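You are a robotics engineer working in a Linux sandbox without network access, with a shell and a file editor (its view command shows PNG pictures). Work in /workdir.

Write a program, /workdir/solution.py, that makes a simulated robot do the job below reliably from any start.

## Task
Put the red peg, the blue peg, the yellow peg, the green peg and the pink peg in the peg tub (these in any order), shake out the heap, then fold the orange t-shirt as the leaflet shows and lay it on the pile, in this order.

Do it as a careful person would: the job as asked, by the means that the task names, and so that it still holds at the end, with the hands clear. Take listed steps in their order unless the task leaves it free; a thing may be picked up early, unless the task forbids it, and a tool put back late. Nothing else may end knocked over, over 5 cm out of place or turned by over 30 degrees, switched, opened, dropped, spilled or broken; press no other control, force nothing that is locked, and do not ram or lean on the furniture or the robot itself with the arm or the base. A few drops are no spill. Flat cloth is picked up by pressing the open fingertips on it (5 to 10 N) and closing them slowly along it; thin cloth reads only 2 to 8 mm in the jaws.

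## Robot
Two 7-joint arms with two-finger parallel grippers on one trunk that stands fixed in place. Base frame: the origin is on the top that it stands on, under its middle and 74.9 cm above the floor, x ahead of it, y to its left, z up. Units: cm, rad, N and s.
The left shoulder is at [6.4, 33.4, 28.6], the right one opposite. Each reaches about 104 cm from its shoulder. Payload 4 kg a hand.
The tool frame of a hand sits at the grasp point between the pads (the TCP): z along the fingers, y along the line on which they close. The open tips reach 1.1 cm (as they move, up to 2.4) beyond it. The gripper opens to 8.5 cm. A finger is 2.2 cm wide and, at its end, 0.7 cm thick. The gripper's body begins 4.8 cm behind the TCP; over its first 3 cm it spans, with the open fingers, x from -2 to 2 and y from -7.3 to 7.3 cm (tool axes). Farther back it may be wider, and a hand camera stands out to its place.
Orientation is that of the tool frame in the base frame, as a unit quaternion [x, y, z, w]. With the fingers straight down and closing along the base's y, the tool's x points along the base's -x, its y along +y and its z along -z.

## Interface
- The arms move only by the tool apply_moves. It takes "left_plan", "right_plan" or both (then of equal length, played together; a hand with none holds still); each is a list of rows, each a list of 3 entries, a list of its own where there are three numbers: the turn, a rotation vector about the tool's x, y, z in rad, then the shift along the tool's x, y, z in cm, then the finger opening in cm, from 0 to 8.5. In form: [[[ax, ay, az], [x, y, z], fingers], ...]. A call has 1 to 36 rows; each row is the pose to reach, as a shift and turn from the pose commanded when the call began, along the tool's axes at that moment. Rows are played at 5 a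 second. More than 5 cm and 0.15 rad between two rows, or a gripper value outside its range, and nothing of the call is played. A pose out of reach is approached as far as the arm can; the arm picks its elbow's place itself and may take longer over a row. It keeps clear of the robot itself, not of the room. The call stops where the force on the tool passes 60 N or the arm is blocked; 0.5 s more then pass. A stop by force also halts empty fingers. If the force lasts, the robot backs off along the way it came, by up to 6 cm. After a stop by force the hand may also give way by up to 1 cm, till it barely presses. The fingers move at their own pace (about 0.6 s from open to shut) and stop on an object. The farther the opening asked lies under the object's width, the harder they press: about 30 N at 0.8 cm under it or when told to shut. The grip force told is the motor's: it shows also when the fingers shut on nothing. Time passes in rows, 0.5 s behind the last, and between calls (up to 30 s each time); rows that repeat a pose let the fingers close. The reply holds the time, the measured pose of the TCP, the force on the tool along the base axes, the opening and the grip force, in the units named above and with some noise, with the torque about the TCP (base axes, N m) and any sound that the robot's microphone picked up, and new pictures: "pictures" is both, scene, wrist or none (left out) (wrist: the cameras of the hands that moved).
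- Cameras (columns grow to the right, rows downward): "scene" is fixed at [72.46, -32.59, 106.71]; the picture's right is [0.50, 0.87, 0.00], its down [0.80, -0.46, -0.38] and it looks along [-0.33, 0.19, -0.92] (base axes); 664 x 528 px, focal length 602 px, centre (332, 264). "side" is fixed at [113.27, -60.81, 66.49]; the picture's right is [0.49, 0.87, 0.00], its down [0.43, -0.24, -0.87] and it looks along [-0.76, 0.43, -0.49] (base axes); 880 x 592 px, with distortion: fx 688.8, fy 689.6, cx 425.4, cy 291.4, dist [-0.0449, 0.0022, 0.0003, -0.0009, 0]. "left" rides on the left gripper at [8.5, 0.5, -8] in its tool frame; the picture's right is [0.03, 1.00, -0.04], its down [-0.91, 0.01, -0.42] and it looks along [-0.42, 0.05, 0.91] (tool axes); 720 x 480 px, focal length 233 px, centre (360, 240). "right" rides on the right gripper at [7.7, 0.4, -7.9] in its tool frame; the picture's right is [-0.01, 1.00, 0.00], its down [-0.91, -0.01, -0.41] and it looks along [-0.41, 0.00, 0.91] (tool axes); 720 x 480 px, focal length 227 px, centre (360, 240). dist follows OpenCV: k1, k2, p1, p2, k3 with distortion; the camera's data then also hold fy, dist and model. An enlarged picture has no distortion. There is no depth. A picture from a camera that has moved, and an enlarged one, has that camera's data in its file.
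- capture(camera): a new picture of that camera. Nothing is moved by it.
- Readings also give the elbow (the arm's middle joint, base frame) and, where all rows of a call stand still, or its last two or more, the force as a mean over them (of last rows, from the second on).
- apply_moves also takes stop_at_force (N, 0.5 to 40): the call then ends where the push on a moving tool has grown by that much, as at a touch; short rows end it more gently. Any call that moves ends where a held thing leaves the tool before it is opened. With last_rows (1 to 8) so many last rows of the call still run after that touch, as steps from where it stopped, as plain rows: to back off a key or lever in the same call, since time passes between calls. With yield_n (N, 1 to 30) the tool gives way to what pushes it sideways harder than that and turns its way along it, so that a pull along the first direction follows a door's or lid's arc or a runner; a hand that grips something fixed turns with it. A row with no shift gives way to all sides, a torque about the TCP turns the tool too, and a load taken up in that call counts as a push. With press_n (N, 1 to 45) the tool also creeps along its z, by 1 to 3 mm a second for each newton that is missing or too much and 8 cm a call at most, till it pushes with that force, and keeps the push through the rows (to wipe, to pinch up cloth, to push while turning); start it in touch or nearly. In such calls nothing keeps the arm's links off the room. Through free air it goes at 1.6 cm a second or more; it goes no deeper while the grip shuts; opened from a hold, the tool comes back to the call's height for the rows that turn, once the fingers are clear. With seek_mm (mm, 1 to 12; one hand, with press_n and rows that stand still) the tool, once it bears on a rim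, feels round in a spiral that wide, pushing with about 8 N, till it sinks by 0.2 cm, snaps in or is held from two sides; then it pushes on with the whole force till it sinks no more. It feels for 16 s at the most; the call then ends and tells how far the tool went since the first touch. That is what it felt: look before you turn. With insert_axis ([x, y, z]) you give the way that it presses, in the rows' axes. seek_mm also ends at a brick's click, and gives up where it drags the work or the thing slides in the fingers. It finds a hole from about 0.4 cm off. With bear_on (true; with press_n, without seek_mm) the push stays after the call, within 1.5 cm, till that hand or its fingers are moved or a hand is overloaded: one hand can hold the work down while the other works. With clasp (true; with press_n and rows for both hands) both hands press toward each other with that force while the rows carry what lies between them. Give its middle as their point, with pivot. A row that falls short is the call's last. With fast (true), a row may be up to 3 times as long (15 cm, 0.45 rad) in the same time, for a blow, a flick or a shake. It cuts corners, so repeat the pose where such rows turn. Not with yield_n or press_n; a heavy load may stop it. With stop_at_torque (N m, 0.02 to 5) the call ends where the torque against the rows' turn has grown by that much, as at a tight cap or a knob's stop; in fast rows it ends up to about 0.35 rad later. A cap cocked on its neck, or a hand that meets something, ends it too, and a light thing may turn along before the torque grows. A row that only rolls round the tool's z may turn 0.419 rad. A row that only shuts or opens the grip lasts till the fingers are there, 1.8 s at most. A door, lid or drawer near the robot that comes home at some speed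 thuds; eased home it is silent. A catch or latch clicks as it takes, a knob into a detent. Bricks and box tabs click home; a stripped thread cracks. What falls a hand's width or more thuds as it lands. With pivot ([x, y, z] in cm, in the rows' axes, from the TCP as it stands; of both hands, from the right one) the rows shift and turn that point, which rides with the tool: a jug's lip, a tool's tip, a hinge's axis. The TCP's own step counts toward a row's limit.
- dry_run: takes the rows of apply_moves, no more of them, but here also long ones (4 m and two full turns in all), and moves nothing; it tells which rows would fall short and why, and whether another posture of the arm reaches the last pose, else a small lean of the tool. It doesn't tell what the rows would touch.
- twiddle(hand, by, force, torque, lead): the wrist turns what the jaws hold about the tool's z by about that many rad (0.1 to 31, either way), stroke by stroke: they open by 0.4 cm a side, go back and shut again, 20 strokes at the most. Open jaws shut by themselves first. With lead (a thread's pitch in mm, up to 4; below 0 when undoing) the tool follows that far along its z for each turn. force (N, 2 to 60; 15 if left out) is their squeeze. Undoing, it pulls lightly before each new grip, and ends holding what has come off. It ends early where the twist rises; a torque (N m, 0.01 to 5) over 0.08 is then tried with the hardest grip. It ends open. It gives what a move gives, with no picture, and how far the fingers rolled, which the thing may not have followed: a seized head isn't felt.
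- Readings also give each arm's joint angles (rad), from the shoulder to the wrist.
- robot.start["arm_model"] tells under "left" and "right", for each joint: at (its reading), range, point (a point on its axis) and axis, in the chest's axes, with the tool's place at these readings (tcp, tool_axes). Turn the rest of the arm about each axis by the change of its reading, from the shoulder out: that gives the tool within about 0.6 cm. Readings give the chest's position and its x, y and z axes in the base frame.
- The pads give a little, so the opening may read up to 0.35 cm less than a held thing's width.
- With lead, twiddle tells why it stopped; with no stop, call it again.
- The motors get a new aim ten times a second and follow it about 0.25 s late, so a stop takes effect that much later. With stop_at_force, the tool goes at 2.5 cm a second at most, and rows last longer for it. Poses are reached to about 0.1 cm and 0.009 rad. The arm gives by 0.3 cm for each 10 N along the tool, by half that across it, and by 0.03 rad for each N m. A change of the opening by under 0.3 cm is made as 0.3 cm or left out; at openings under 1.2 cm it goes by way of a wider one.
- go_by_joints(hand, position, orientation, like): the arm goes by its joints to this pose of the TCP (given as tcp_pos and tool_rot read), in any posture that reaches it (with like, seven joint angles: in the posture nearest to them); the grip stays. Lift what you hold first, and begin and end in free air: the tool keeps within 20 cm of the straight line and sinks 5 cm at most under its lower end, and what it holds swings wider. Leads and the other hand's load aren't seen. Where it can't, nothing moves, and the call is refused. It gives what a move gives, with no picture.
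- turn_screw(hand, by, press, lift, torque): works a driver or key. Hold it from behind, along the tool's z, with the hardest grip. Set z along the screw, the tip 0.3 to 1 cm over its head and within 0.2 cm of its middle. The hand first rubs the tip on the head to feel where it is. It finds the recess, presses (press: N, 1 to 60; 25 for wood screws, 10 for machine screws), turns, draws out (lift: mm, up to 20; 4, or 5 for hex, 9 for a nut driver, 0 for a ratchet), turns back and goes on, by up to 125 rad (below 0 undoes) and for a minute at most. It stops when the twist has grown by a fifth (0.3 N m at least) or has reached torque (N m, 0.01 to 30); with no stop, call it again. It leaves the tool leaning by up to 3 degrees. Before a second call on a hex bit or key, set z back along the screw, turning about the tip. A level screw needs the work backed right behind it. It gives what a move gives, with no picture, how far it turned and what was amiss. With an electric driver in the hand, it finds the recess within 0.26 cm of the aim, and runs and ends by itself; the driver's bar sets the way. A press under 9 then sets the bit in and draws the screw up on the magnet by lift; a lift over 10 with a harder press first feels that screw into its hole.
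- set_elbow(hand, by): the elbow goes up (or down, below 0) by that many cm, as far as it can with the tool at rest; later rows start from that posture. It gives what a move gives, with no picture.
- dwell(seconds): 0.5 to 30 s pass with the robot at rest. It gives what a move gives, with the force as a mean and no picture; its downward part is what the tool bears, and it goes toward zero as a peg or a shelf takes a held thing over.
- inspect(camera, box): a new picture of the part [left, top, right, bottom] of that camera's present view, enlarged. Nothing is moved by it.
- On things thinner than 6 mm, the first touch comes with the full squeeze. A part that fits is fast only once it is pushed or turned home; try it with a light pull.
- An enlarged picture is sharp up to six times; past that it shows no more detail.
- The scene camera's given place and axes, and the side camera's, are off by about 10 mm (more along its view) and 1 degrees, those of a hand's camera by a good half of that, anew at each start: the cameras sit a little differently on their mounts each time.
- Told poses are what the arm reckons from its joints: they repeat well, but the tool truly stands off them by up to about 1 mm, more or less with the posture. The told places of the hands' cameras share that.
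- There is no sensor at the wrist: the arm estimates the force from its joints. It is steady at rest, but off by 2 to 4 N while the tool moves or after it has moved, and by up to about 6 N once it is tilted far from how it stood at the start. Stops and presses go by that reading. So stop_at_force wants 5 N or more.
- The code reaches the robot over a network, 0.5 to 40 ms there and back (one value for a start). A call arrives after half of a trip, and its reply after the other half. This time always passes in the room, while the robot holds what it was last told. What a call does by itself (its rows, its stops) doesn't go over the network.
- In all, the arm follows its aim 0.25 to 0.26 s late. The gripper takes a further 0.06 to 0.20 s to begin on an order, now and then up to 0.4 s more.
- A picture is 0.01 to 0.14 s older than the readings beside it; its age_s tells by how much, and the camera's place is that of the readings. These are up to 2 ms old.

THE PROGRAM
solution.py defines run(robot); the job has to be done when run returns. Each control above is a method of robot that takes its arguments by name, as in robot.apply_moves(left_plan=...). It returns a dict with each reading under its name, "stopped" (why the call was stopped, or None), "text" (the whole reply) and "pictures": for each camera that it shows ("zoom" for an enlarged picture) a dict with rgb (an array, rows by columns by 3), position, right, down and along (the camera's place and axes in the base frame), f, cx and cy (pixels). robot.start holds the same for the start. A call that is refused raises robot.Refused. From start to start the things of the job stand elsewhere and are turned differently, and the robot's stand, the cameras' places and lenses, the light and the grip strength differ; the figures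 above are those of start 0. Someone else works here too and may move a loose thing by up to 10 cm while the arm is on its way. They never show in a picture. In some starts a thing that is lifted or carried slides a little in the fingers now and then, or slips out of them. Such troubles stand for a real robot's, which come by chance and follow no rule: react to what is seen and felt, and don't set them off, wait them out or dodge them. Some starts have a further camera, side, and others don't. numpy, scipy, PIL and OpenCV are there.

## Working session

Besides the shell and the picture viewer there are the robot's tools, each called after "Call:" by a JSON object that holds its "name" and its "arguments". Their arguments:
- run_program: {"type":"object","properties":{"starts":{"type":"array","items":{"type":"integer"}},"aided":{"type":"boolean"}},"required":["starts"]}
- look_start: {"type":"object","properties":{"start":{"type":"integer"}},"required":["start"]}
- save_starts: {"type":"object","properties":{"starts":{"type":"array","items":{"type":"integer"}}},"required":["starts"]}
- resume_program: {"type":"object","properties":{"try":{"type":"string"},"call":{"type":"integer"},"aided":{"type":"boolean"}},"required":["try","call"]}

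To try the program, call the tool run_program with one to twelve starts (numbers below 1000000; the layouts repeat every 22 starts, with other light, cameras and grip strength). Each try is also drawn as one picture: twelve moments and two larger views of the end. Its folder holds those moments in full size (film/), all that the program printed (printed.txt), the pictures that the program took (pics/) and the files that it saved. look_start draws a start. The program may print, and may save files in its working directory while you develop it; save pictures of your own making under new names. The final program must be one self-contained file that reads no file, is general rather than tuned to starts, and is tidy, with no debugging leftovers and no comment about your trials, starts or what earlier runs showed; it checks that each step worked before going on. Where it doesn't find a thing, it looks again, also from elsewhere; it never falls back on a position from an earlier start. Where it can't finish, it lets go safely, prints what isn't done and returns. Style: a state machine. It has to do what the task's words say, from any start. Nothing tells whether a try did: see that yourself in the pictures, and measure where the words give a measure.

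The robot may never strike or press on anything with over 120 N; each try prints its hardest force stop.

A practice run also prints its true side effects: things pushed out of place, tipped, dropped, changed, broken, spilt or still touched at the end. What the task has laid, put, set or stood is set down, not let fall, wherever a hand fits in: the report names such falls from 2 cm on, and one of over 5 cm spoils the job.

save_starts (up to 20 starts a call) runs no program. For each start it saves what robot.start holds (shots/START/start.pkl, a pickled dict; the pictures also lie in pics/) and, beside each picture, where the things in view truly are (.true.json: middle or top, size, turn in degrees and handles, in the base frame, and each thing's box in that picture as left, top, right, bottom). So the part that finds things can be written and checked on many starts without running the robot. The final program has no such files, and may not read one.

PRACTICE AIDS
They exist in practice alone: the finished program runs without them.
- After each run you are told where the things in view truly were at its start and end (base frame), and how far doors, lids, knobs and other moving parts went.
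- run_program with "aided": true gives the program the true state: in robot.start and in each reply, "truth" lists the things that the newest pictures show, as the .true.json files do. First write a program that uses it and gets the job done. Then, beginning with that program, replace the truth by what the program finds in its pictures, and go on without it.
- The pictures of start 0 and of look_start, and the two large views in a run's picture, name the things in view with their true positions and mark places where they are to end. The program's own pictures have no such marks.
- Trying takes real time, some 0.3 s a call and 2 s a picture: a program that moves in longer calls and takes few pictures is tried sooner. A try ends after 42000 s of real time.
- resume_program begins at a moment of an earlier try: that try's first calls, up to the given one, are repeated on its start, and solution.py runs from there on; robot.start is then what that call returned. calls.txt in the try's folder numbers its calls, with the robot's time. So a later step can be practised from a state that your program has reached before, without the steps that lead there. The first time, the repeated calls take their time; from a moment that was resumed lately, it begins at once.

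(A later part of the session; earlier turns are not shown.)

View /workdir/view/a.png

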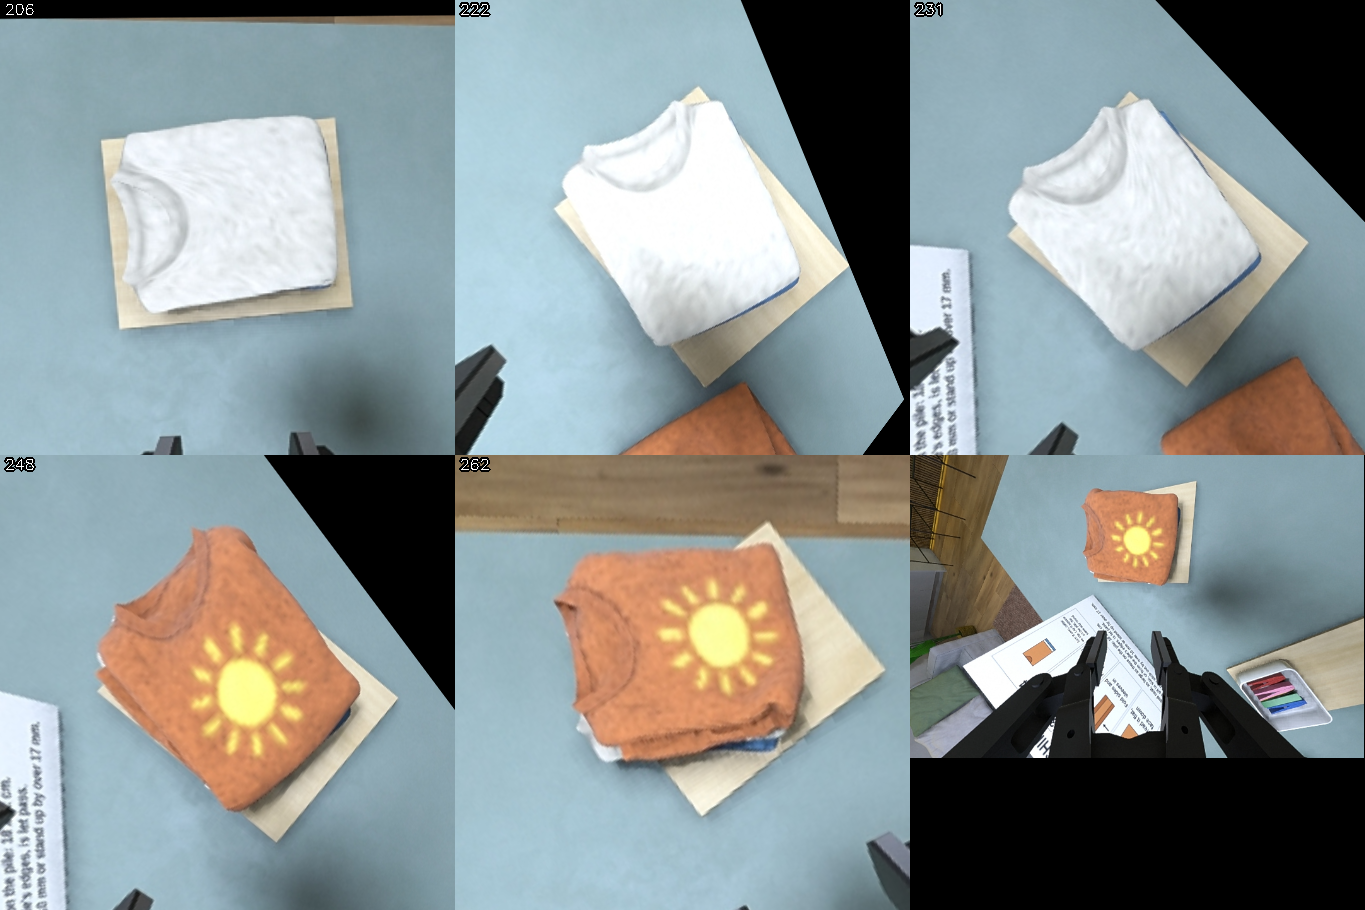

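```bash
cd /workdir && cat dev/src/10_arms.py
```

```text
# ---------------------------------------------------------------- the arms

SHOULDER = {hand: np.array([6.0, 33.0 * SIDE[hand], 28.6]) for hand in HANDS}
REST = {hand: np.array([42.0, 44.0 * SIDE[hand], 36.0]) for hand in HANDS}
UPPER_ARM, FOREARM, WRIST_TO_TCP = 42.1, 31.4, 31.0
UNDOABLE = 30.0

# The longest step and turn of a row; the last of these needs fast rows.
GENTLE, STEADY, BRISK = (2.5, 0.12), (4.2, 0.13), (9.0, 0.3)

# How far each ball of the hand and of the arm may stand off its place, as the arm picks its elbow's place itself.
SWAY = np.array([0, 0, 0, 0.5, 1.0] + [0] * 8 + [1.5, 2.5, 3.2, 3.5, 3.2, 2.5, 1.5])


def hand_balls(grip):
    """Balls (x, y, z, radius) that enclose the hand, in its tool frame; the first five lie on its axis."""
    finger, knuckle = grip / 2 + 0.4, 3.0 + grip / 4
    return np.array([(0, 0, -3, 1.5), (0, 0, -11, 4.5), (0, 0, -17, 4.2), (0, 0, -24, 4.5), (0, 0, -31, 5.2),
                     (0, finger, -1, 1.0), (0, -finger, -1, 1.0), (0, knuckle, -5.5, 2.3), (0, -knuckle, -5.5, 2.3),
                     (8.5, 0, -8.5, 2.6), (-3.9, 0, -11, 2.3), (6, 2.3, -17.5, 3), (6, -2.3, -17.5, 3)], float)


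def tip_offset(axes, grip):
    """From the TCP to the point between the fingertips that is level with their lowest edge."""
    beyond = np.sqrt(5.715 ** 2 - (np.asarray(grip) / 2 - 0.55) ** 2) - 3.27
    lower = np.abs(axes[..., 2, 1]) * (0.6 + np.asarray(grip) / 2)
    return axes[..., 2] * beyond[..., None] - axes[..., 0] * np.clip(5 * axes[..., 2:, 0], -1, 1) - lower[..., None] * UP


def tool_axes(heading, lean):
    """The camera's side faces `heading`; then the fingertips swing out from straight down by `lean`."""
    turn = Rotation.from_rotvec(xyz(-across(lean), 0.0)) * Rotation.from_rotvec(np.asarray(heading)[..., None] * UP)
    return turn.as_matrix() * [1, -1, -1]


def tool_of(poses):
    """The TCP and tool axes of poses, which are (fingertip x, y, z, heading, lean x, lean y, grip)."""
    axes = tool_axes(poses[..., 3], poses[..., 4:6])
    return poses[..., :3] - tip_offset(axes, poses[..., 6]), axes


def azimuth(hand, point):
    return angle_of(np.asarray(point)[..., :2] - SHOULDER[hand][:2])


def raised_elbow(hand, wrist):
    """The centre of the circle that the elbow can swing round, and the elbow at its highest."""
    span = np.clip(norm(wrist - SHOULDER[hand]), 12.0, UPPER_ARM + FOREARM - 0.05)[..., None]
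    line = unit(wrist - SHOULDER[hand])
    foot = (UPPER_ARM ** 2 - FOREARM ** 2 + span ** 2) / (2 * span)
    centre = SHOULDER[hand] + foot * line
    return centre, centre + np.sqrt(UPPER_ARM ** 2 - foot ** 2) * unit(UP - line * line[..., 2:])


def strain(hand, points):
    """A quick measure of how awkward places are for a hand's fingertips."""
    radius = norm(points[..., :2] - SHOULDER[hand][:2])
    upright, leaning = (np.sqrt(over(72.0 ** 2 - (points[..., 2] + 33.4 * math.cos(lean) - 28.6) ** 2))
                        + 33.4 * math.sin(lean) for lean in (deg(10), deg(60)))
    far = 2.0 * (over(radius, upright) / (leaning - upright)) ** 2 + 3.0 * over(radius, leaning - 1)
    near = (over(28.0, radius) / 8) ** 3 + (over(17.0, norm(points[..., :2])) / 4) ** 2
    return far + near + over(15.0, norm(points[..., :2] - SHOULDER[OTHER[hand]][:2]))


def pair_strain(left, right):
    """The same for both hands, with the cost of arms that come close or cross."""
    gaps = []
    for hand, own, other in (("left", left, right), ("right", right, left)):
        arm, offset = own[..., :2] - SHOULDER[hand][:2], other[..., :2] - SHOULDER[hand][:2]
        beside = -SIDE[hand] * (across(unit(arm)) * offset).sum(-1)
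        gaps.append(np.where((unit(arm) * offset).sum(-1) < norm(arm), beside, norm(offset - arm)))
    return strain("left", left) + strain("right", right) + (over(11.0, np.minimum(*gaps)) / 7) ** 2


@dataclass
class Way:
    """A point of a path for the fingertips; the planner picks how the hand is turned there."""
    at: np.ndarray
    grip: float = 0.0
    jaws: float = None          # if given, the jaws close level, along this direction
    slack: float = 0.0          # or up to this far off it
    tilt: float = deg(50)       # and the hand tilts about that line by no more than this
    cant: float = 0.0           # how far the jaws may be out of level
    pitch: float = 0.0          # the tilt about the jaws' line from which `tilt` counts
    scoop: np.ndarray = 0.0     # the lean from which `cant` counts
    lean: np.ndarray = None     # if given, the lean that would be best
    beside: tuple = None        # if given, the frame, size and height of a thing that stands close by
    turn: float = 0.0           # how far what is held has turned since the last point
    rigid: float = 0.0          # how much it matters that the hand neither twists nor pitches against what it holds
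    sees: np.ndarray = None     # if given, `at` is a place for the camera, which has to see these points


class Stances:
    """Poses of a hand, with the room they need and their cost; with `most`, only so many of the cheapest."""

    def __init__(self, hand, poses, cost, room, most=None):
        tcp, axes = tool_of(poses)
        shoulder, wrist = SHOULDER[hand], tcp - WRIST_TO_TCP * axes[..., 2]
        elbow = raised_elbow(hand, wrist)[1]
        on_hand = hand_balls(poses[:, 6].max())
        on_arm = [wrist + f * (elbow - wrist) for f in (0.25, 0.5, 0.75, 1.0)]
        on_arm += [elbow + f * (shoulder - elbow) for f in (0.2, 0.4, 0.6)]
        balls = np.concatenate([tcp[:, None] + on_hand[:, :3] @ axes.transpose(0, 2, 1), np.stack(on_arm, 1)], 1)
        self.radii = np.array([*on_hand[:, 3], 4.6, 4.6, 4.8, 6.0, 5.0, 5.0, 5.0])
        cost = cost + self._joint_cost(shoulder, elbow, wrist, axes) + 0.5 * norm(poses[:, 4:6])
        keep = cost < cost.min() + (25 if most else np.inf)
        cost, poses, balls = cost[keep], poses[keep], balls[keep]
        bulky = self.radii > 2
        columns = np.min([np.hypot(norm(balls[:, :13, :2] - s[:2]), over(balls[:, :13, 2], 33.0)) - 2.5 * (s is not shoulder)
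                          for s in SHOULDER.values()], 0) - np.where(balls[:, :13, 2] > 20, 6.0, 4.6)
        spare = room.distance(balls) - self.radii
        cost += 3.0 * over(1.5, spare)[:, bulky].sum(1) + 0.3 * over(4.0, spare[:, bulky].min(1))
        cost += 1.2 * over(5.5, spare[:, 13:].min(1))
        cost += 6.0 * over(self.radii + 0.5, balls[..., 2] - room.table)[:, bulky].sum(1)
        cost += 3.0 * over(self.radii[:13] + 1.5, columns).sum(1)
        keep = np.argsort(cost)[:most] if most else slice(None)
        self.poses, self.cost, self.balls = poses[keep], cost[keep], balls[keep]

    @staticmethod
    def _joint_cost(shoulder, elbow, wrist, axes):
        span, forearm = norm(wrist - shoulder), unit(wrist - elbow)
        outward = unit(xyz(wrist - shoulder, 0.0))
        pitch = np.arcsin((unit(elbow - shoulder) * outward).sum(-1))
        hinge = np.cross(forearm, axes[..., 2])
        bend = np.arccos(np.clip((forearm * axes[..., 2]).sum(-1), -1, 1))
        droop = np.arcsin(np.clip((hinge * np.cross(UP, outward)).sum(-1), -1, 1))
        roll = np.arccos(np.clip(-(unit(hinge) * axes[..., 1]).sum(-1), -1, 1))
        return (12 * over(span, 72.0) + 0.05 * over(span, 62.0) + 12 * over(26.0, span) + 1.5 * over(deg(10), pitch)
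                + 40 * over(bend, deg(110)) + 12 * over(deg(18), droop) + 20 * over(roll, deg(145)) + 0.04 * roll ** 2)

    def gaps_to(self, other, choice, slim):
        """The gaps to one pose of the other arm; a slim arm has nothing standing off its axis."""
        use = np.r_[0:5, 13:20] if slim else np.arange(20)
        balls, radii = other.balls[choice, use], (other.radii + SWAY)[use]
        flat = self.balls.reshape(-1, 3)
        apart = np.sqrt(over((flat ** 2).sum(1)[:, None] + (balls ** 2).sum(1) - 2 * flat @ balls.T))
        return ((apart - radii).min(1).reshape(len(self.poses), -1) - self.radii - SWAY).min(1)

    def gaps(self, other):
        """The gaps to the other arm, pose by pose."""
        apart = norm(self.balls[:, :, None] - other.balls[:, None])
        return (apart - (self.radii + SWAY)[:, None] - other.radii - SWAY).min((1, 2))


class Arms:
    """Plans and plays the moves of both arms."""

    def __init__(self, robot, room):
        self.robot, self.room, self.now = robot, room, robot.start
        self.grip = {hand: min(8.5, self.opening(hand)) for hand in HANDS}
        self.meetings = 0
        self.pressing = {}      # the commanded axes of hands that give under a press
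        self.mount = {}
        for hand in HANDS:
            picture = robot.start["pictures"].get(hand) or robot.capture(camera=hand)["pictures"][hand]
            tcp, axes = self.tool(hand)
            self.mount[hand] = ((picture["position"] - tcp) @ axes,
                                np.array([picture["right"], picture["down"], picture["along"]]) @ axes,
                                np.array([picture["cx"], picture["cy"]]) / picture["f"])

    def tool(self, hand):
        return np.array(self.now[hand + "_tcp_pos"]), Rotation.from_quat(self.now[hand + "_tool_rot"]).as_matrix()

    def pose(self, hand):
        tcp, axes = self.tool(hand)
        tip = tcp + tip_offset(axes, self.grip[hand])
        lean = unit(axes[:2, 2]) * math.acos(min(1.0, -axes[2, 2]))
        upright = Rotation.from_rotvec(xyz(across(lean), 0.0)).apply(axes[:, 0])
        heading = azimuth(hand, tip) + wrap(angle_of(upright) - azimuth(hand, tip))
        return np.array([*tip, heading, *lean, self.grip[hand]])

    def tip(self, hand):
        return self.pose(hand)[:3]

    def opening(self, hand):
        return float(self.now[hand + "_opening"])

    def force(self, hand):
        return np.array(self.now[hand + "_wrist_force"])

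    def call(self, control, **arguments):
        try:
            reply = getattr(self.robot, control)(**arguments)
        except self.robot.Refused as refusal:
            raise Trouble(f"{control} was refused: {refusal}") from refusal
        if "left_tcp_pos" in reply:
            self.now, self.pressing = reply, {}
        return reply

    # ---- planning

    def nearness(self, gap):
        """The cost of a gap between the arms; it grows each time that they have been in each other's way."""
        return 6.0 * over(1.2, gap) + (0.25 + 0.5 * min(self.meetings, 3)) * over(4.5, gap)

    def stances(self, hand, way):
        facing = azimuth(hand, way.at)
        if way.jaws is None:
            turn, out, side = (np.radians(a).ravel() for a in np.meshgrid(
                np.arange(-150, 151, 15), (-45, -30, -15, 0, 12, 24, 36, 48, 60, 70), (-32, -14, 0, 14, 32)))
            heading = round(facing / deg(15)) * deg(15) + turn
            lean, cost = out[:, None] * along(facing) + side[:, None] * across(along(facing)), 0 * turn
        else:
            off, flip, out, side = (a.ravel() for a in np.meshgrid(
                np.linspace(-way.slack, way.slack, 1 + 2 * math.ceil(way.slack / deg(15) - 0.01)), (-1, 0, 1),
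                np.linspace(-way.tilt, way.tilt, 1 + 2 * math.ceil(way.tilt / deg(7))),
                np.linspace(-way.cant, way.cant, 1 + 2 * math.ceil(way.cant / deg(8)))))
            heading = facing + wrap(way.jaws + math.pi / 2 + off - facing, math.pi) + flip * math.pi
            lean = (way.pitch + out[:, None]) * along(heading) + side[:, None] * across(along(heading)) + way.scoop
            cost = 4 * off ** 2 + 99 * (np.abs(heading - facing) > deg(165))
            cost += out ** 2 + 20 * side ** 2 if way.lean is None else 0
        if way.lean is not None:
            cost += 2.5 * norm(lean - way.lean) ** 2
        if way.beside:
            (frame, size, top), axes, balls = way.beside, tool_axes(heading, lean), hand_balls(way.grip)
            points = way.at + balls[:, :3] @ axes.transpose(0, 2, 1) - tip_offset(axes, way.grip)[:, None]
            outside = xyz(np.abs(frame.local(points[..., :2])) - np.divide(size, 2), points[..., 2] - way.at[2] - top)
            cost += 4 * over(balls[:, 3], norm(over(outside))).sum(1) + 0.4 * over(norm(points[:, 4] - SHOULDER[hand]), 69.0)
        tips = np.tile(np.asarray(way.at, float), (len(heading), 1))
        if way.sees is not None:
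            shifts = np.repeat([-24.0, -16.0, -8.0, 0.0, 10.0], len(heading))
            heading, lean = np.tile(heading, 5), np.tile(lean, (5, 1))
            tips, cost = self._viewpoints(hand, way, way.at + shifts[:, None] * xyz(along(facing), 0.0), heading, lean)
            cost += 0.1 * np.abs(shifts)
        keep = cost < cost.min() + 12
        poses = np.column_stack([tips, heading, lean, np.full(len(tips), way.grip)])
        return Stances(hand, poses[keep], cost[keep], self.room, 450)

    def _viewpoints(self, hand, way, cameras, heading, lean):
        """The fingertips' places for these places of the camera, and the cost of what it would miss."""
        offset, camera_axes, half_field = self.mount[hand]
        axes = tool_axes(heading, lean)
        rays = unit(way.sees - cameras[:, None]) @ axes
        seen = rays @ camera_axes.T
        outside = over(np.abs(np.arctan2(seen[..., :2], seen[..., 2:])), np.arctan(half_field) - 0.05).sum(-1)
        covered = over(np.arctan2(-rays[..., 0], rays[..., 2]), math.atan2(offset[0] - 1.8, 2.5 - offset[2]))
        return cameras - axes @ offset + tip_offset(axes, way.grip), 25 * (outside + covered).max(1)

    def plan(self, ways, from_here=True):
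        """The cheapest poses through each hand's ways, and the cost of the worst point and of the whole.

        For a way that is None, the hand stays as it stands now.
        """
        count = len(next(iter(ways.values())))
        stances, steps = {}, {}
        for hand in HANDS if from_here else ways:
            path = [None] * from_here + ways.get(hand, [None] * count)
            still = Stances(hand, self.pose(hand)[None], 0.0, self.room)
            still.cost[:] = 0
            known = {key: self.stances(hand, way) if way else still for key, way in {id(way): way for way in path}.items()}
            stances[hand] = [known[id(way)] for way in path]
            steps[hand] = [self._step_cost(a.poses, b.poses, *((way.turn, way.rigid) if a is not b and way else ()))
                           for a, b, way in zip(stances[hand], stances[hand][1:], path[1:])]
        extra = {hand: [0.0] * len(stances[hand]) for hand in stances}
        chosen = {hand: self._cheapest(stances[hand], steps[hand], extra[hand]) for hand in stances}
        for slim, hand in itertools.product((True, False), HANDS) if len(stances) == 2 else ():
            extra[hand] = [self.nearness(own.gaps_to(other, choice, slim)) for own, other, choice
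                           in zip(stances[hand], stances[OTHER[hand]], chosen[OTHER[hand]][0])]
            chosen[hand] = self._cheapest(stances[hand], steps[hand], extra[hand])
        worst = max((stance.cost + more)[choice] for hand in stances for stance, more, choice
                    in list(zip(stances[hand], extra[hand], chosen[hand][0]))[-count:])
        poses = {hand: np.array([s.poses[c] for s, c in zip(stances[hand], chosen[hand][0])])[-count:] for hand in ways}
        return poses, worst, sum(total for _, total in chosen.values())

    @staticmethod
    def _step_cost(before, after, turn=0.0, rigid=0.0):
        before, after = before.astype(np.float32), after.astype(np.float32)
        twist = np.abs(after[None, :, 3] - before[:, None, 3] - np.float32(turn))
        swing = np.hypot(after[None, :, 4] - before[:, None, 4], after[None, :, 5] - before[:, None, 5])
        stiff = 1.5 if max(before[0, 6], after[0, 6]) < 2 else 0.15
        short = 1 + 20 * math.exp(-norm(after[0, :3] - before[0, :3]) / 3)
        first, second = ((poses[:, 4:6] * along(poses[:, 3])).sum(1) for poses in (before, after))
        wrench = twist + np.abs(second - first[:, None])
        return short * (stiff * twist + 0.3 * swing) + 0.2 * twist ** 2 + 0.6 * swing ** 2 + rigid * wrench

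    @staticmethod
    def _cheapest(stances, steps, extra):
        total, back = stances[0].cost + extra[0], []
        for stance, step, more in zip(stances[1:], steps, extra[1:]):
            through = total[:, None].astype(np.float32) + step
            back.append(through.argmin(0))
            total = through.min(0) + stance.cost + more
        choices = [int(total.argmin())]
        for pointers in reversed(back):
            choices.insert(0, int(pointers[choices[0]]))
        return choices, float(total.min())

    def cost(self, ways):
        return self.plan(ways, from_here=False)[2]

    def route(self, ways, then):
        """Poses through the ways from which those in `then` can follow, the cost of the worst point, and the arms' least gap.

        More points are put in where the straight way between two poses is worse than either.
        """
        more = max(map(len, then.values()), default=0)
        for _ in range(3):
            count = len(next(iter(ways.values())))
            poses, worst, _ = self.plan({hand: path + then.get(hand, path[-1:] * more) for hand, path in ways.items()})
            paths = {hand: np.vstack([self.pose(hand), *poses.get(hand, [self.pose(hand)] * count)[:count]]) for hand in HANDS}
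            left, right = (Stances(hand, np.linspace(path[:-1], path[1:], 7).reshape(-1, 7), 0.0, self.room)
                           for hand, path in paths.items())
            gaps = left.gaps(right)
            cost = (np.maximum(left.cost, right.cost) + self.nearness(gaps)).reshape(7, count)
            excess = cost.max(0) - np.maximum(cost[0], cost[-1])
            if excess.max() < 2:
                break
            ways = {hand: list(path) for hand, path in ways.items()}
            for k, (hand, path) in itertools.product(np.flatnonzero(excess >= 2)[::-1], ways.items()):
                way = path[k] and replace(path[k], turn=path[k].turn / 2)
                path[k:k + 1] = [way and Way(paths[hand][k:k + 2, :3].mean(0), way.grip, turn=way.turn, rigid=way.rigid), way]
        return {hand: paths[hand][1:] for hand in ways}, max(worst, excess.max()), gaps.min()

    # ---- moving

    def play(self, poses, pace=STEADY, hold=0, **options):
        """Go through the poses; returns whether a touch that was asked for ended the move."""
        paths = {hand: [self.pose(hand)] for hand in poses}
        for goals in zip(*poses.values()):
            stretches = [(path[-1], goal) for path, goal in zip(paths.values(), goals)]
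            landing = pace[0] > 5 and any(goal[2] < min(start[2] - 1, self.room.table + 10) for start, goal in stretches)
            rows = next((n for n in range(1, 60) if all(self._within(hand, np.linspace(*stretch, n + 1), STEADY if landing else pace)
                                                        for hand, stretch in zip(paths, stretches))), 60)
            for path, stretch in zip(paths.values(), stretches):
                path.extend(np.linspace(*stretch, rows + 1)[1:])
        paths = {hand: np.array(path[1:] + path[-1:] * hold) for hand, path in paths.items()}
        if pace[0] > 5:
            options["fast"] = True
        done, setbacks = 0, 0
        while done < len(next(iter(paths.values()))):
            part = {hand: path[done:done + 36] for hand, path in paths.items()}
            gives = bool(self.pressing) or "press_n" in options
            reply = self.call("apply_moves", pictures="none", **options,
                              **{hand + "_plan": self._rows(hand, path) for hand, path in part.items()})
            self.grip.update({hand: float(path[-1, 6]) for hand, path in part.items()})
            slipped = "left the tool" in (reply["stopped"] or "")
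            if reply["stopped"] and not slipped:
                if "stop_at_force" in options:
                    return True
                raise Trouble(f"a move was stopped: {reply['stopped']}")
            if "fast" in options and not slipped and self._misses(part)[-1] > 0.6:
                self.call("dwell", seconds=0.5)
            misses = self._misses(part)
            if not slipped and (misses[-1] < 1.5 or gives):
                self.pressing = {hand: tool_of(path[-1])[1] for hand, path in part.items() if "press_n" in options}
                done += 36
                continue
            if slipped and any(self.opening(hand) < self.grip[hand] + 0.08 for hand in part if self.grip[hand] < 2):
                raise Trouble("what was held left the fingers")
            blocked = max(norm(self.force(hand)) for hand in part) > 12
            if blocked or setbacks > 2 or not (slipped or any([self.raise_elbow(hand) for hand in part])):
                self.meetings += "other arm" in reply["text"]
                raise Trouble("a move fell short")
            done, setbacks = done + int(misses.argmin()), setbacks + 1
        return False

    def _misses(self, paths):
        """How far the hands are from each row of their paths."""
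        return np.max([norm((path - self.pose(hand))[:, :6] * [1, 1, 1, 0, 5, 5]) for hand, path in paths.items()], 0)

    @staticmethod
    def _within(hand, path, pace):
        """Whether these rows keep to a pace, and ask no more of the shoulder and the elbow than they can follow."""
        tcp, axes = tool_of(path)
        turns = Rotation.from_matrix(axes[:-1].transpose(0, 2, 1) @ axes[1:]).magnitude()
        wrist = tcp - WRIST_TO_TCP * axes[..., 2]
        forearm = unit(wrist - raised_elbow(hand, wrist)[1])
        return (norm(np.diff(path[:, :3], axis=0)).max() <= pace[0] and norm(np.diff(tcp, axis=0)).max() <= pace[0] + 0.6
                and turns.max() <= pace[1] and norm(np.diff(forearm, axis=0)).max() <= max(0.16, pace[1] - 0.14)
                and np.abs(wrap(np.diff(azimuth(hand, wrist)))).max() <= 0.24)

    def _rows(self, hand, path):
        origin, start = self.tool(hand)
        start = self.pressing.get(hand, start)
        tcp, axes = tool_of(path)
        turns, shifts = Rotation.from_matrix(start.T @ axes).as_rotvec(), (tcp - origin) @ start
        return [[t.tolist(), s.tolist(), float(g)] for t, s, g in zip(turns, shifts, np.clip(path[:, 6], 0, 8.5))]

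    def nudge(self, shifts, grip=None, **options):
        """Shift hands from where they are, through one offset or several, without turning them."""
        poses = {}
        for hand, offsets in shifts.items():
            poses[hand] = self.pose(hand) + np.pad(np.atleast_2d(offsets).astype(float), ((0, 0), (0, 4)))
            poses[hand][:, 6] = self.grip[hand] if grip is None else grip
        return self.play(poses, **options)

    def go(self, ways, then=None, **options):
        """Go through the ways, in poses from which the ways in `then` can follow."""
        return self.follow(*self.route(ways, then or {})[:2], **options)

    def follow(self, poses, worst, **options):
        if worst > UNDOABLE:
            raise Trouble("the arms can't get there")
        return self.play(poses, **options)

    def travel(self, goals, clearance, then=None, detour=True):
        """Take the hands over everything to their goals: at once, in turn, or by way of their rests if they would meet.

        A hand without a goal goes to its rest.
        """
        rests = {hand: Way(REST[hand], max(self.grip[hand], 3.0)) for hand in HANDS if norm(self.tip(hand) - REST[hand]) > 2}
        detour, goals = detour and len(goals) == 2 and rests, {**rests, **goals}
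        if not goals:
            return
        count = 1 + math.ceil(max(norm((goal.at - self.tip(hand))[:2]) for hand, goal in goals.items()) / 16)
        arcs = {hand: self._arc(hand, goal, clearance, count) for hand, goal in goals.items()}
        poses, worst, gap = self.route(arcs, then or {})
        for first in HANDS if len(goals) == 2 and worst > 3 else ():
            ahead, behind = arcs[first], arcs[OTHER[first]]
            in_turn = self.route({first: ahead + ahead[-1:] * len(behind), OTHER[first]: [None] * len(ahead) + behind}, then or {})
            if in_turn[1] + self.nearness(in_turn[2]) < worst + self.nearness(gap) - 1.5:
                poses, worst, gap = in_turn
        if detour and (gap < 0.5 or worst > UNDOABLE):
            self.travel({}, 16.0)
            return self.travel(goals, clearance, then, False)
        self.follow(poses, worst, pace=BRISK)
        for hand in goals:
            self.raise_elbow(hand)
            wound = abs(self.now[hand + "_joint angles"][0] + SIDE[hand] * azimuth(hand, self.tip(hand))) > 1.7
            if wound and self.tip(hand)[2] > self.room.table + 8:
                self.unwind(hand, self.pose(hand)[:6])

    def _arc(self, hand, goal, clearance, count):
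        """Ways round the shoulder to a goal, each high enough for the stretches before and after it."""
        end = goal.at if goal.sees is None else self.stances(hand, goal).poses[0, :3]
        ends = [(azimuth(hand, p), max(20.0, norm(p[:2] - SHOULDER[hand][:2])), p[2]) for p in (self.tip(hand), end)]
        fine = np.linspace(*ends, 8 * count - 7)
        track = SHOULDER[hand][:2] + along(fine[:, 0]) * fine[:, 1:2]
        return [Way(xyz(track[k], max(fine[k, 2], self.room.highest(track[max(k - 8, 0):k + 9], 5.0) + 6.0,
                                      self.room.table + clearance)), goal.grip) for k in range(0, len(fine), 8)] + [goal]

    def rise(self, height):
        """Open both hands and take them up to at least that height, and toward the middle of their reach."""
        shifts = {}
        for hand in HANDS:
            tip = self.tip(hand)
            climb, radius = over(height, tip[2]), norm(tip[:2] - SHOULDER[hand][:2])
            back = xyz(along(azimuth(hand, tip)), 0.0) * np.clip(48 - radius, -0.8 * climb, 0.4 * climb)
            shifts[hand] = [min(climb, 5.0) * UP + 0.1 * back, climb * UP + back]
        self.nudge(shifts, grip=4.0)

    def part(self):
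        """Take each hand a little up and, where there is room, away from the other arm."""
        poses = {}
        for hand in HANDS:
            outward = SIDE[hand] * across(along(azimuth(hand, self.tip(hand))))
            choices = self.pose(hand) + [[*(step * outward), 3, 0, 0, 0, 0] for step in (6, 3, 0)]
            poses[hand] = Stances(hand, choices, np.arange(3.0), self.room, 1).poses
        self.play(poses)

    def swivel(self, hand):
        """How far the elbow has drifted from its highest place."""
        tcp, axes = self.tool(hand)
        return norm(raised_elbow(hand, tcp - WRIST_TO_TCP * axes[:, 2])[1] - self.now[hand + "_elbow"])

    def raise_elbow(self, hand):
        drifted = self.swivel(hand) > 8.5
        if drifted:
            self.call("set_elbow", hand=hand, by=20)
        return drifted

    def unwind(self, hand, pose):
        """Go by the joints to a pose high over the table, elbow up and wrist unwound."""
        tcp, axes = tool_of(np.array([*pose, self.grip[hand]]))
        self.call("go_by_joints", hand=hand, position=tcp.tolist(), orientation=Rotation.from_matrix(axes).as_quat().tolist(),
                  like=[float(-SIDE[hand] * azimuth(hand, tcp)), 0.4, 0.0, 1.5, 0.0, 1.2, 0.0])
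```

```bash
cd /workdir && cat dev/hooks.py; cat dev/cap3.py; ls dev; ls runs | sed 's/_.*//' | uniq -c | tail -14 | tr '\n' ' '
```

```text
# ======== development hooks
import os, time, pickle, traceback, builtins
_lf = open("log.txt", "a"); _t0 = time.time(); _S = {"n": 0, "truth": {}, "t": 0, "pic": 0, "job": None}
def print(*a, **k):
    _lf.write(" ".join(str(x) for x in a) + "\n"); _lf.flush()
def _r(v, n=1): return np.round(np.asarray(v, float), n).tolist()
def _short(t):
    for a, b in (("the force on the tool changed by as much as was asked; the commanded pose now lies on the row's line, as far along as the tool got", "TOUCH"), (", approached as far as the arm can", ""), (" (1 is at the shoulder)", ""), ("; the commanded pose is now the measured one", ""), (" (the readings are from after the stop)", "")): t = t.replace(a, b)
    return t
_call = Arms.call
def _logged(self, control, **kw):
    _S["n"] += 1
    try: rep = _call(self, control, **kw)
    except Trouble as e:
        print("   REFUSED", control, e); raise
    _S["t"] = self.now["t"]
    if "truth" in rep:
        tr = rep["truth"]; tr = tr["things"] if isinstance(tr, dict) else tr
        for x in tr: _S["truth"][x["name"]] = dict(x, call=_S["n"])
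    rows = len(kw.get("left_plan") or kw.get("right_plan") or [])
    o = f"   c{_S['n']} [{time.time()-_t0:.0f}s] t={self.now['t']} {control[:7]}{rows or ''}"
    for h in HANDS:
        if h + "_plan" in kw or kw.get("hand") == h:
            p = self.pose(h)
            o += f" {h[0].upper()}{_r(p[:3])} h{math.degrees(p[3]):.0f} l{_r(np.degrees(p[4:6]),0)} o{self.opening(h)} F{_r(self.force(h),0)} sw{self.swivel(h):.0f}".replace(", ", ",").replace(".0,", ",").replace(".0]", "]")
    extra = [l for l in rep["text"].split("\n") if not l.startswith(("t:", "left_", "right_", "chest", "left joints", "right joints", "taken", "truth", "stops so far")) and "times; it has" not in l]
    if extra and control == "apply_moves": o += " !! " + _short(" / ".join(extra))[:200] + f" qL{self.now['left_joint angles']} qR{self.now['right_joint angles']}" * ("reach" in rep["text"])
    if control in ("capture", "inspect"):
        _S["pic"] += 1; pic = dict(next(iter(rep["pictures"].values())))
        pic["rgb"] = cv2.imencode(".jpg", np.asarray(pic["rgb"], np.uint8)[..., ::-1], [cv2.IMWRITE_JPEG_QUALITY, 97, cv2.IMWRITE_JPEG_SAMPLING_FACTOR, cv2.IMWRITE_JPEG_SAMPLING_FACTOR_444])[1]
        pickle.dump(dict(pic=pic, hand=kw["camera"], truth=_S["truth"], state=_S.get("state"), zoom=control == "inspect", mem=_memory()), open(f"p{_S['n']:03d}.pkl", "wb"))
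        sh = _S["truth"].get("orange t-shirt")
        if sh and control == "inspect": o += f" # open {sh['lies_open']} top {sh['top_z']} own {[_r(c[:2],0) for c in sh['own_corners']]} neck {_r(sh['neck'],0)}"
    print(o)
    return rep
Arms.call = _logged
def _plain(v): return ("F", v.origin, v.angle) if isinstance(v, Frame) else v
def _memory():
    j = _S["job"]
    if j is None: return None
    r = j.room
    return dict(room={k: _plain(getattr(r, k)) for k in ("table", "leaflet", "pile", "board", "tub", "heap")}, top=np.packbits(r.top), bare=np.packbits(r.bare),
                error=j.eyes.error, tint=j.eyes.tint, grip=dict(j.arms.grip),
                job={k: _plain(v) for k, v in vars(j).items() if k not in ("room", "arms", "eyes", "cloth", "views", "shirt", "peg", "pegs", "fallback", "layout", "pile", "board", "stands_tried") and not callable(v)})
def _wrap_state(name):
    f = getattr(Job, name)
    def g(self, *a, **k):
        _S["state"] = name; print(f"== {name} t={_S['t']} c{_S['n']}")
        out = f(self, *a, **k)
        if name in ("survey", "touch_table", "study_pile"): print("   room", {k: (_r(v.origin), round(math.degrees(v.angle))) if isinstance(v, Frame) else v for k, v in vars(self.room).items() if k in ("table", "leaflet", "pile", "board", "tub", "heap")})
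        if name == "make_room": print("   bench", {s: (round(c, 1), _r(f.origin), round(math.degrees(f.angle))) for s, (c, f) in self.layout.benches.items()})
        if name in ("see_pile",): t = _S["truth"].get("folded cream t-shirt", {}); print("   pile", _r(self.room.pile.origin), round(math.degrees(self.room.pile.angle), 1), "true", t.get("centre"), t.get("yaw"))
        return out
    g.__name__ = name; setattr(Job, name, g)
for _n, _f in list(vars(Job).items()):
    if callable(_f) and not isinstance(_f, staticmethod) and _n not in ("__init__", "run", "again", "look", "see_shirt", "carry", "closed_end", "carrying", "done", "good_enough", "on_pile", "corner_spot", "put_back", "in_tub", "see_tray", "tries", "collar_pull", "overhang", "pull_shoulder") and not _n.startswith("_"): _wrap_state(_n)
Job.measures = property(None, lambda self, m: print(f"   M c{_S['n']}", _S.get("state"), " ".join(f"{k}={float(v):.3g}" if abs(float(v)) < 100 else f"{k}={v:.0f}" for k, v in m.items()), "at", _r(self.frame.origin, 0), round(math.degrees(self.frame.angle)) % 360, "open", _S["truth"].get("orange t-shirt", {}).get("lies_open")))
_plan = Arms.plan
def _lplan(self, ways, from_here=True):
    t = time.process_time(); out = _plan(self, ways, from_here)
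    if from_here and out[1] > 5: print(f"   plan worst {out[1]:.1f} {time.process_time()-t:.2f}s", {h: [_r(w.at, 0) for w in ws if w] for h, ws in ways.items()} if out[1] > 15 else "")
    return out
Arms.plan = _lplan
def run(robot):
    try:
        _S["job"] = job = Job(robot)
        job.run()
    except Exception:
        print(traceback.format_exc())
    print(f"END t={_S['t']} real={time.time()-_t0:.0f} cpu={time.process_time():.0f}")


# ======== development cap
_logged2 = Arms.call
def _capped(self, control, **kw):
    if _S["t"] > 1000: raise RuntimeError("CAP")
    return _logged2(self, control, **kw)
Arms.call = _capped
aid1.py
base0.py
bed.py
cap.py
cap2.py
cap3.py
e1.py
e10.py
e11.py
e12.py
e13.py
e14.py
e15.py
e16.py
e17.py
e18.py
e19.py
e2.py
e3.py
e4.py
e5.py
e6.py
e7.py
e8.py
e8b.py
e9.py
hang.py
hooks.py
rooms
src
style.py
upto_pegs.py
     12 030      12 031      12 032       1 033      12 034      12 035      12 036      12 037       1 038       1 039       1 040       1 041       1 042      12 043 
```

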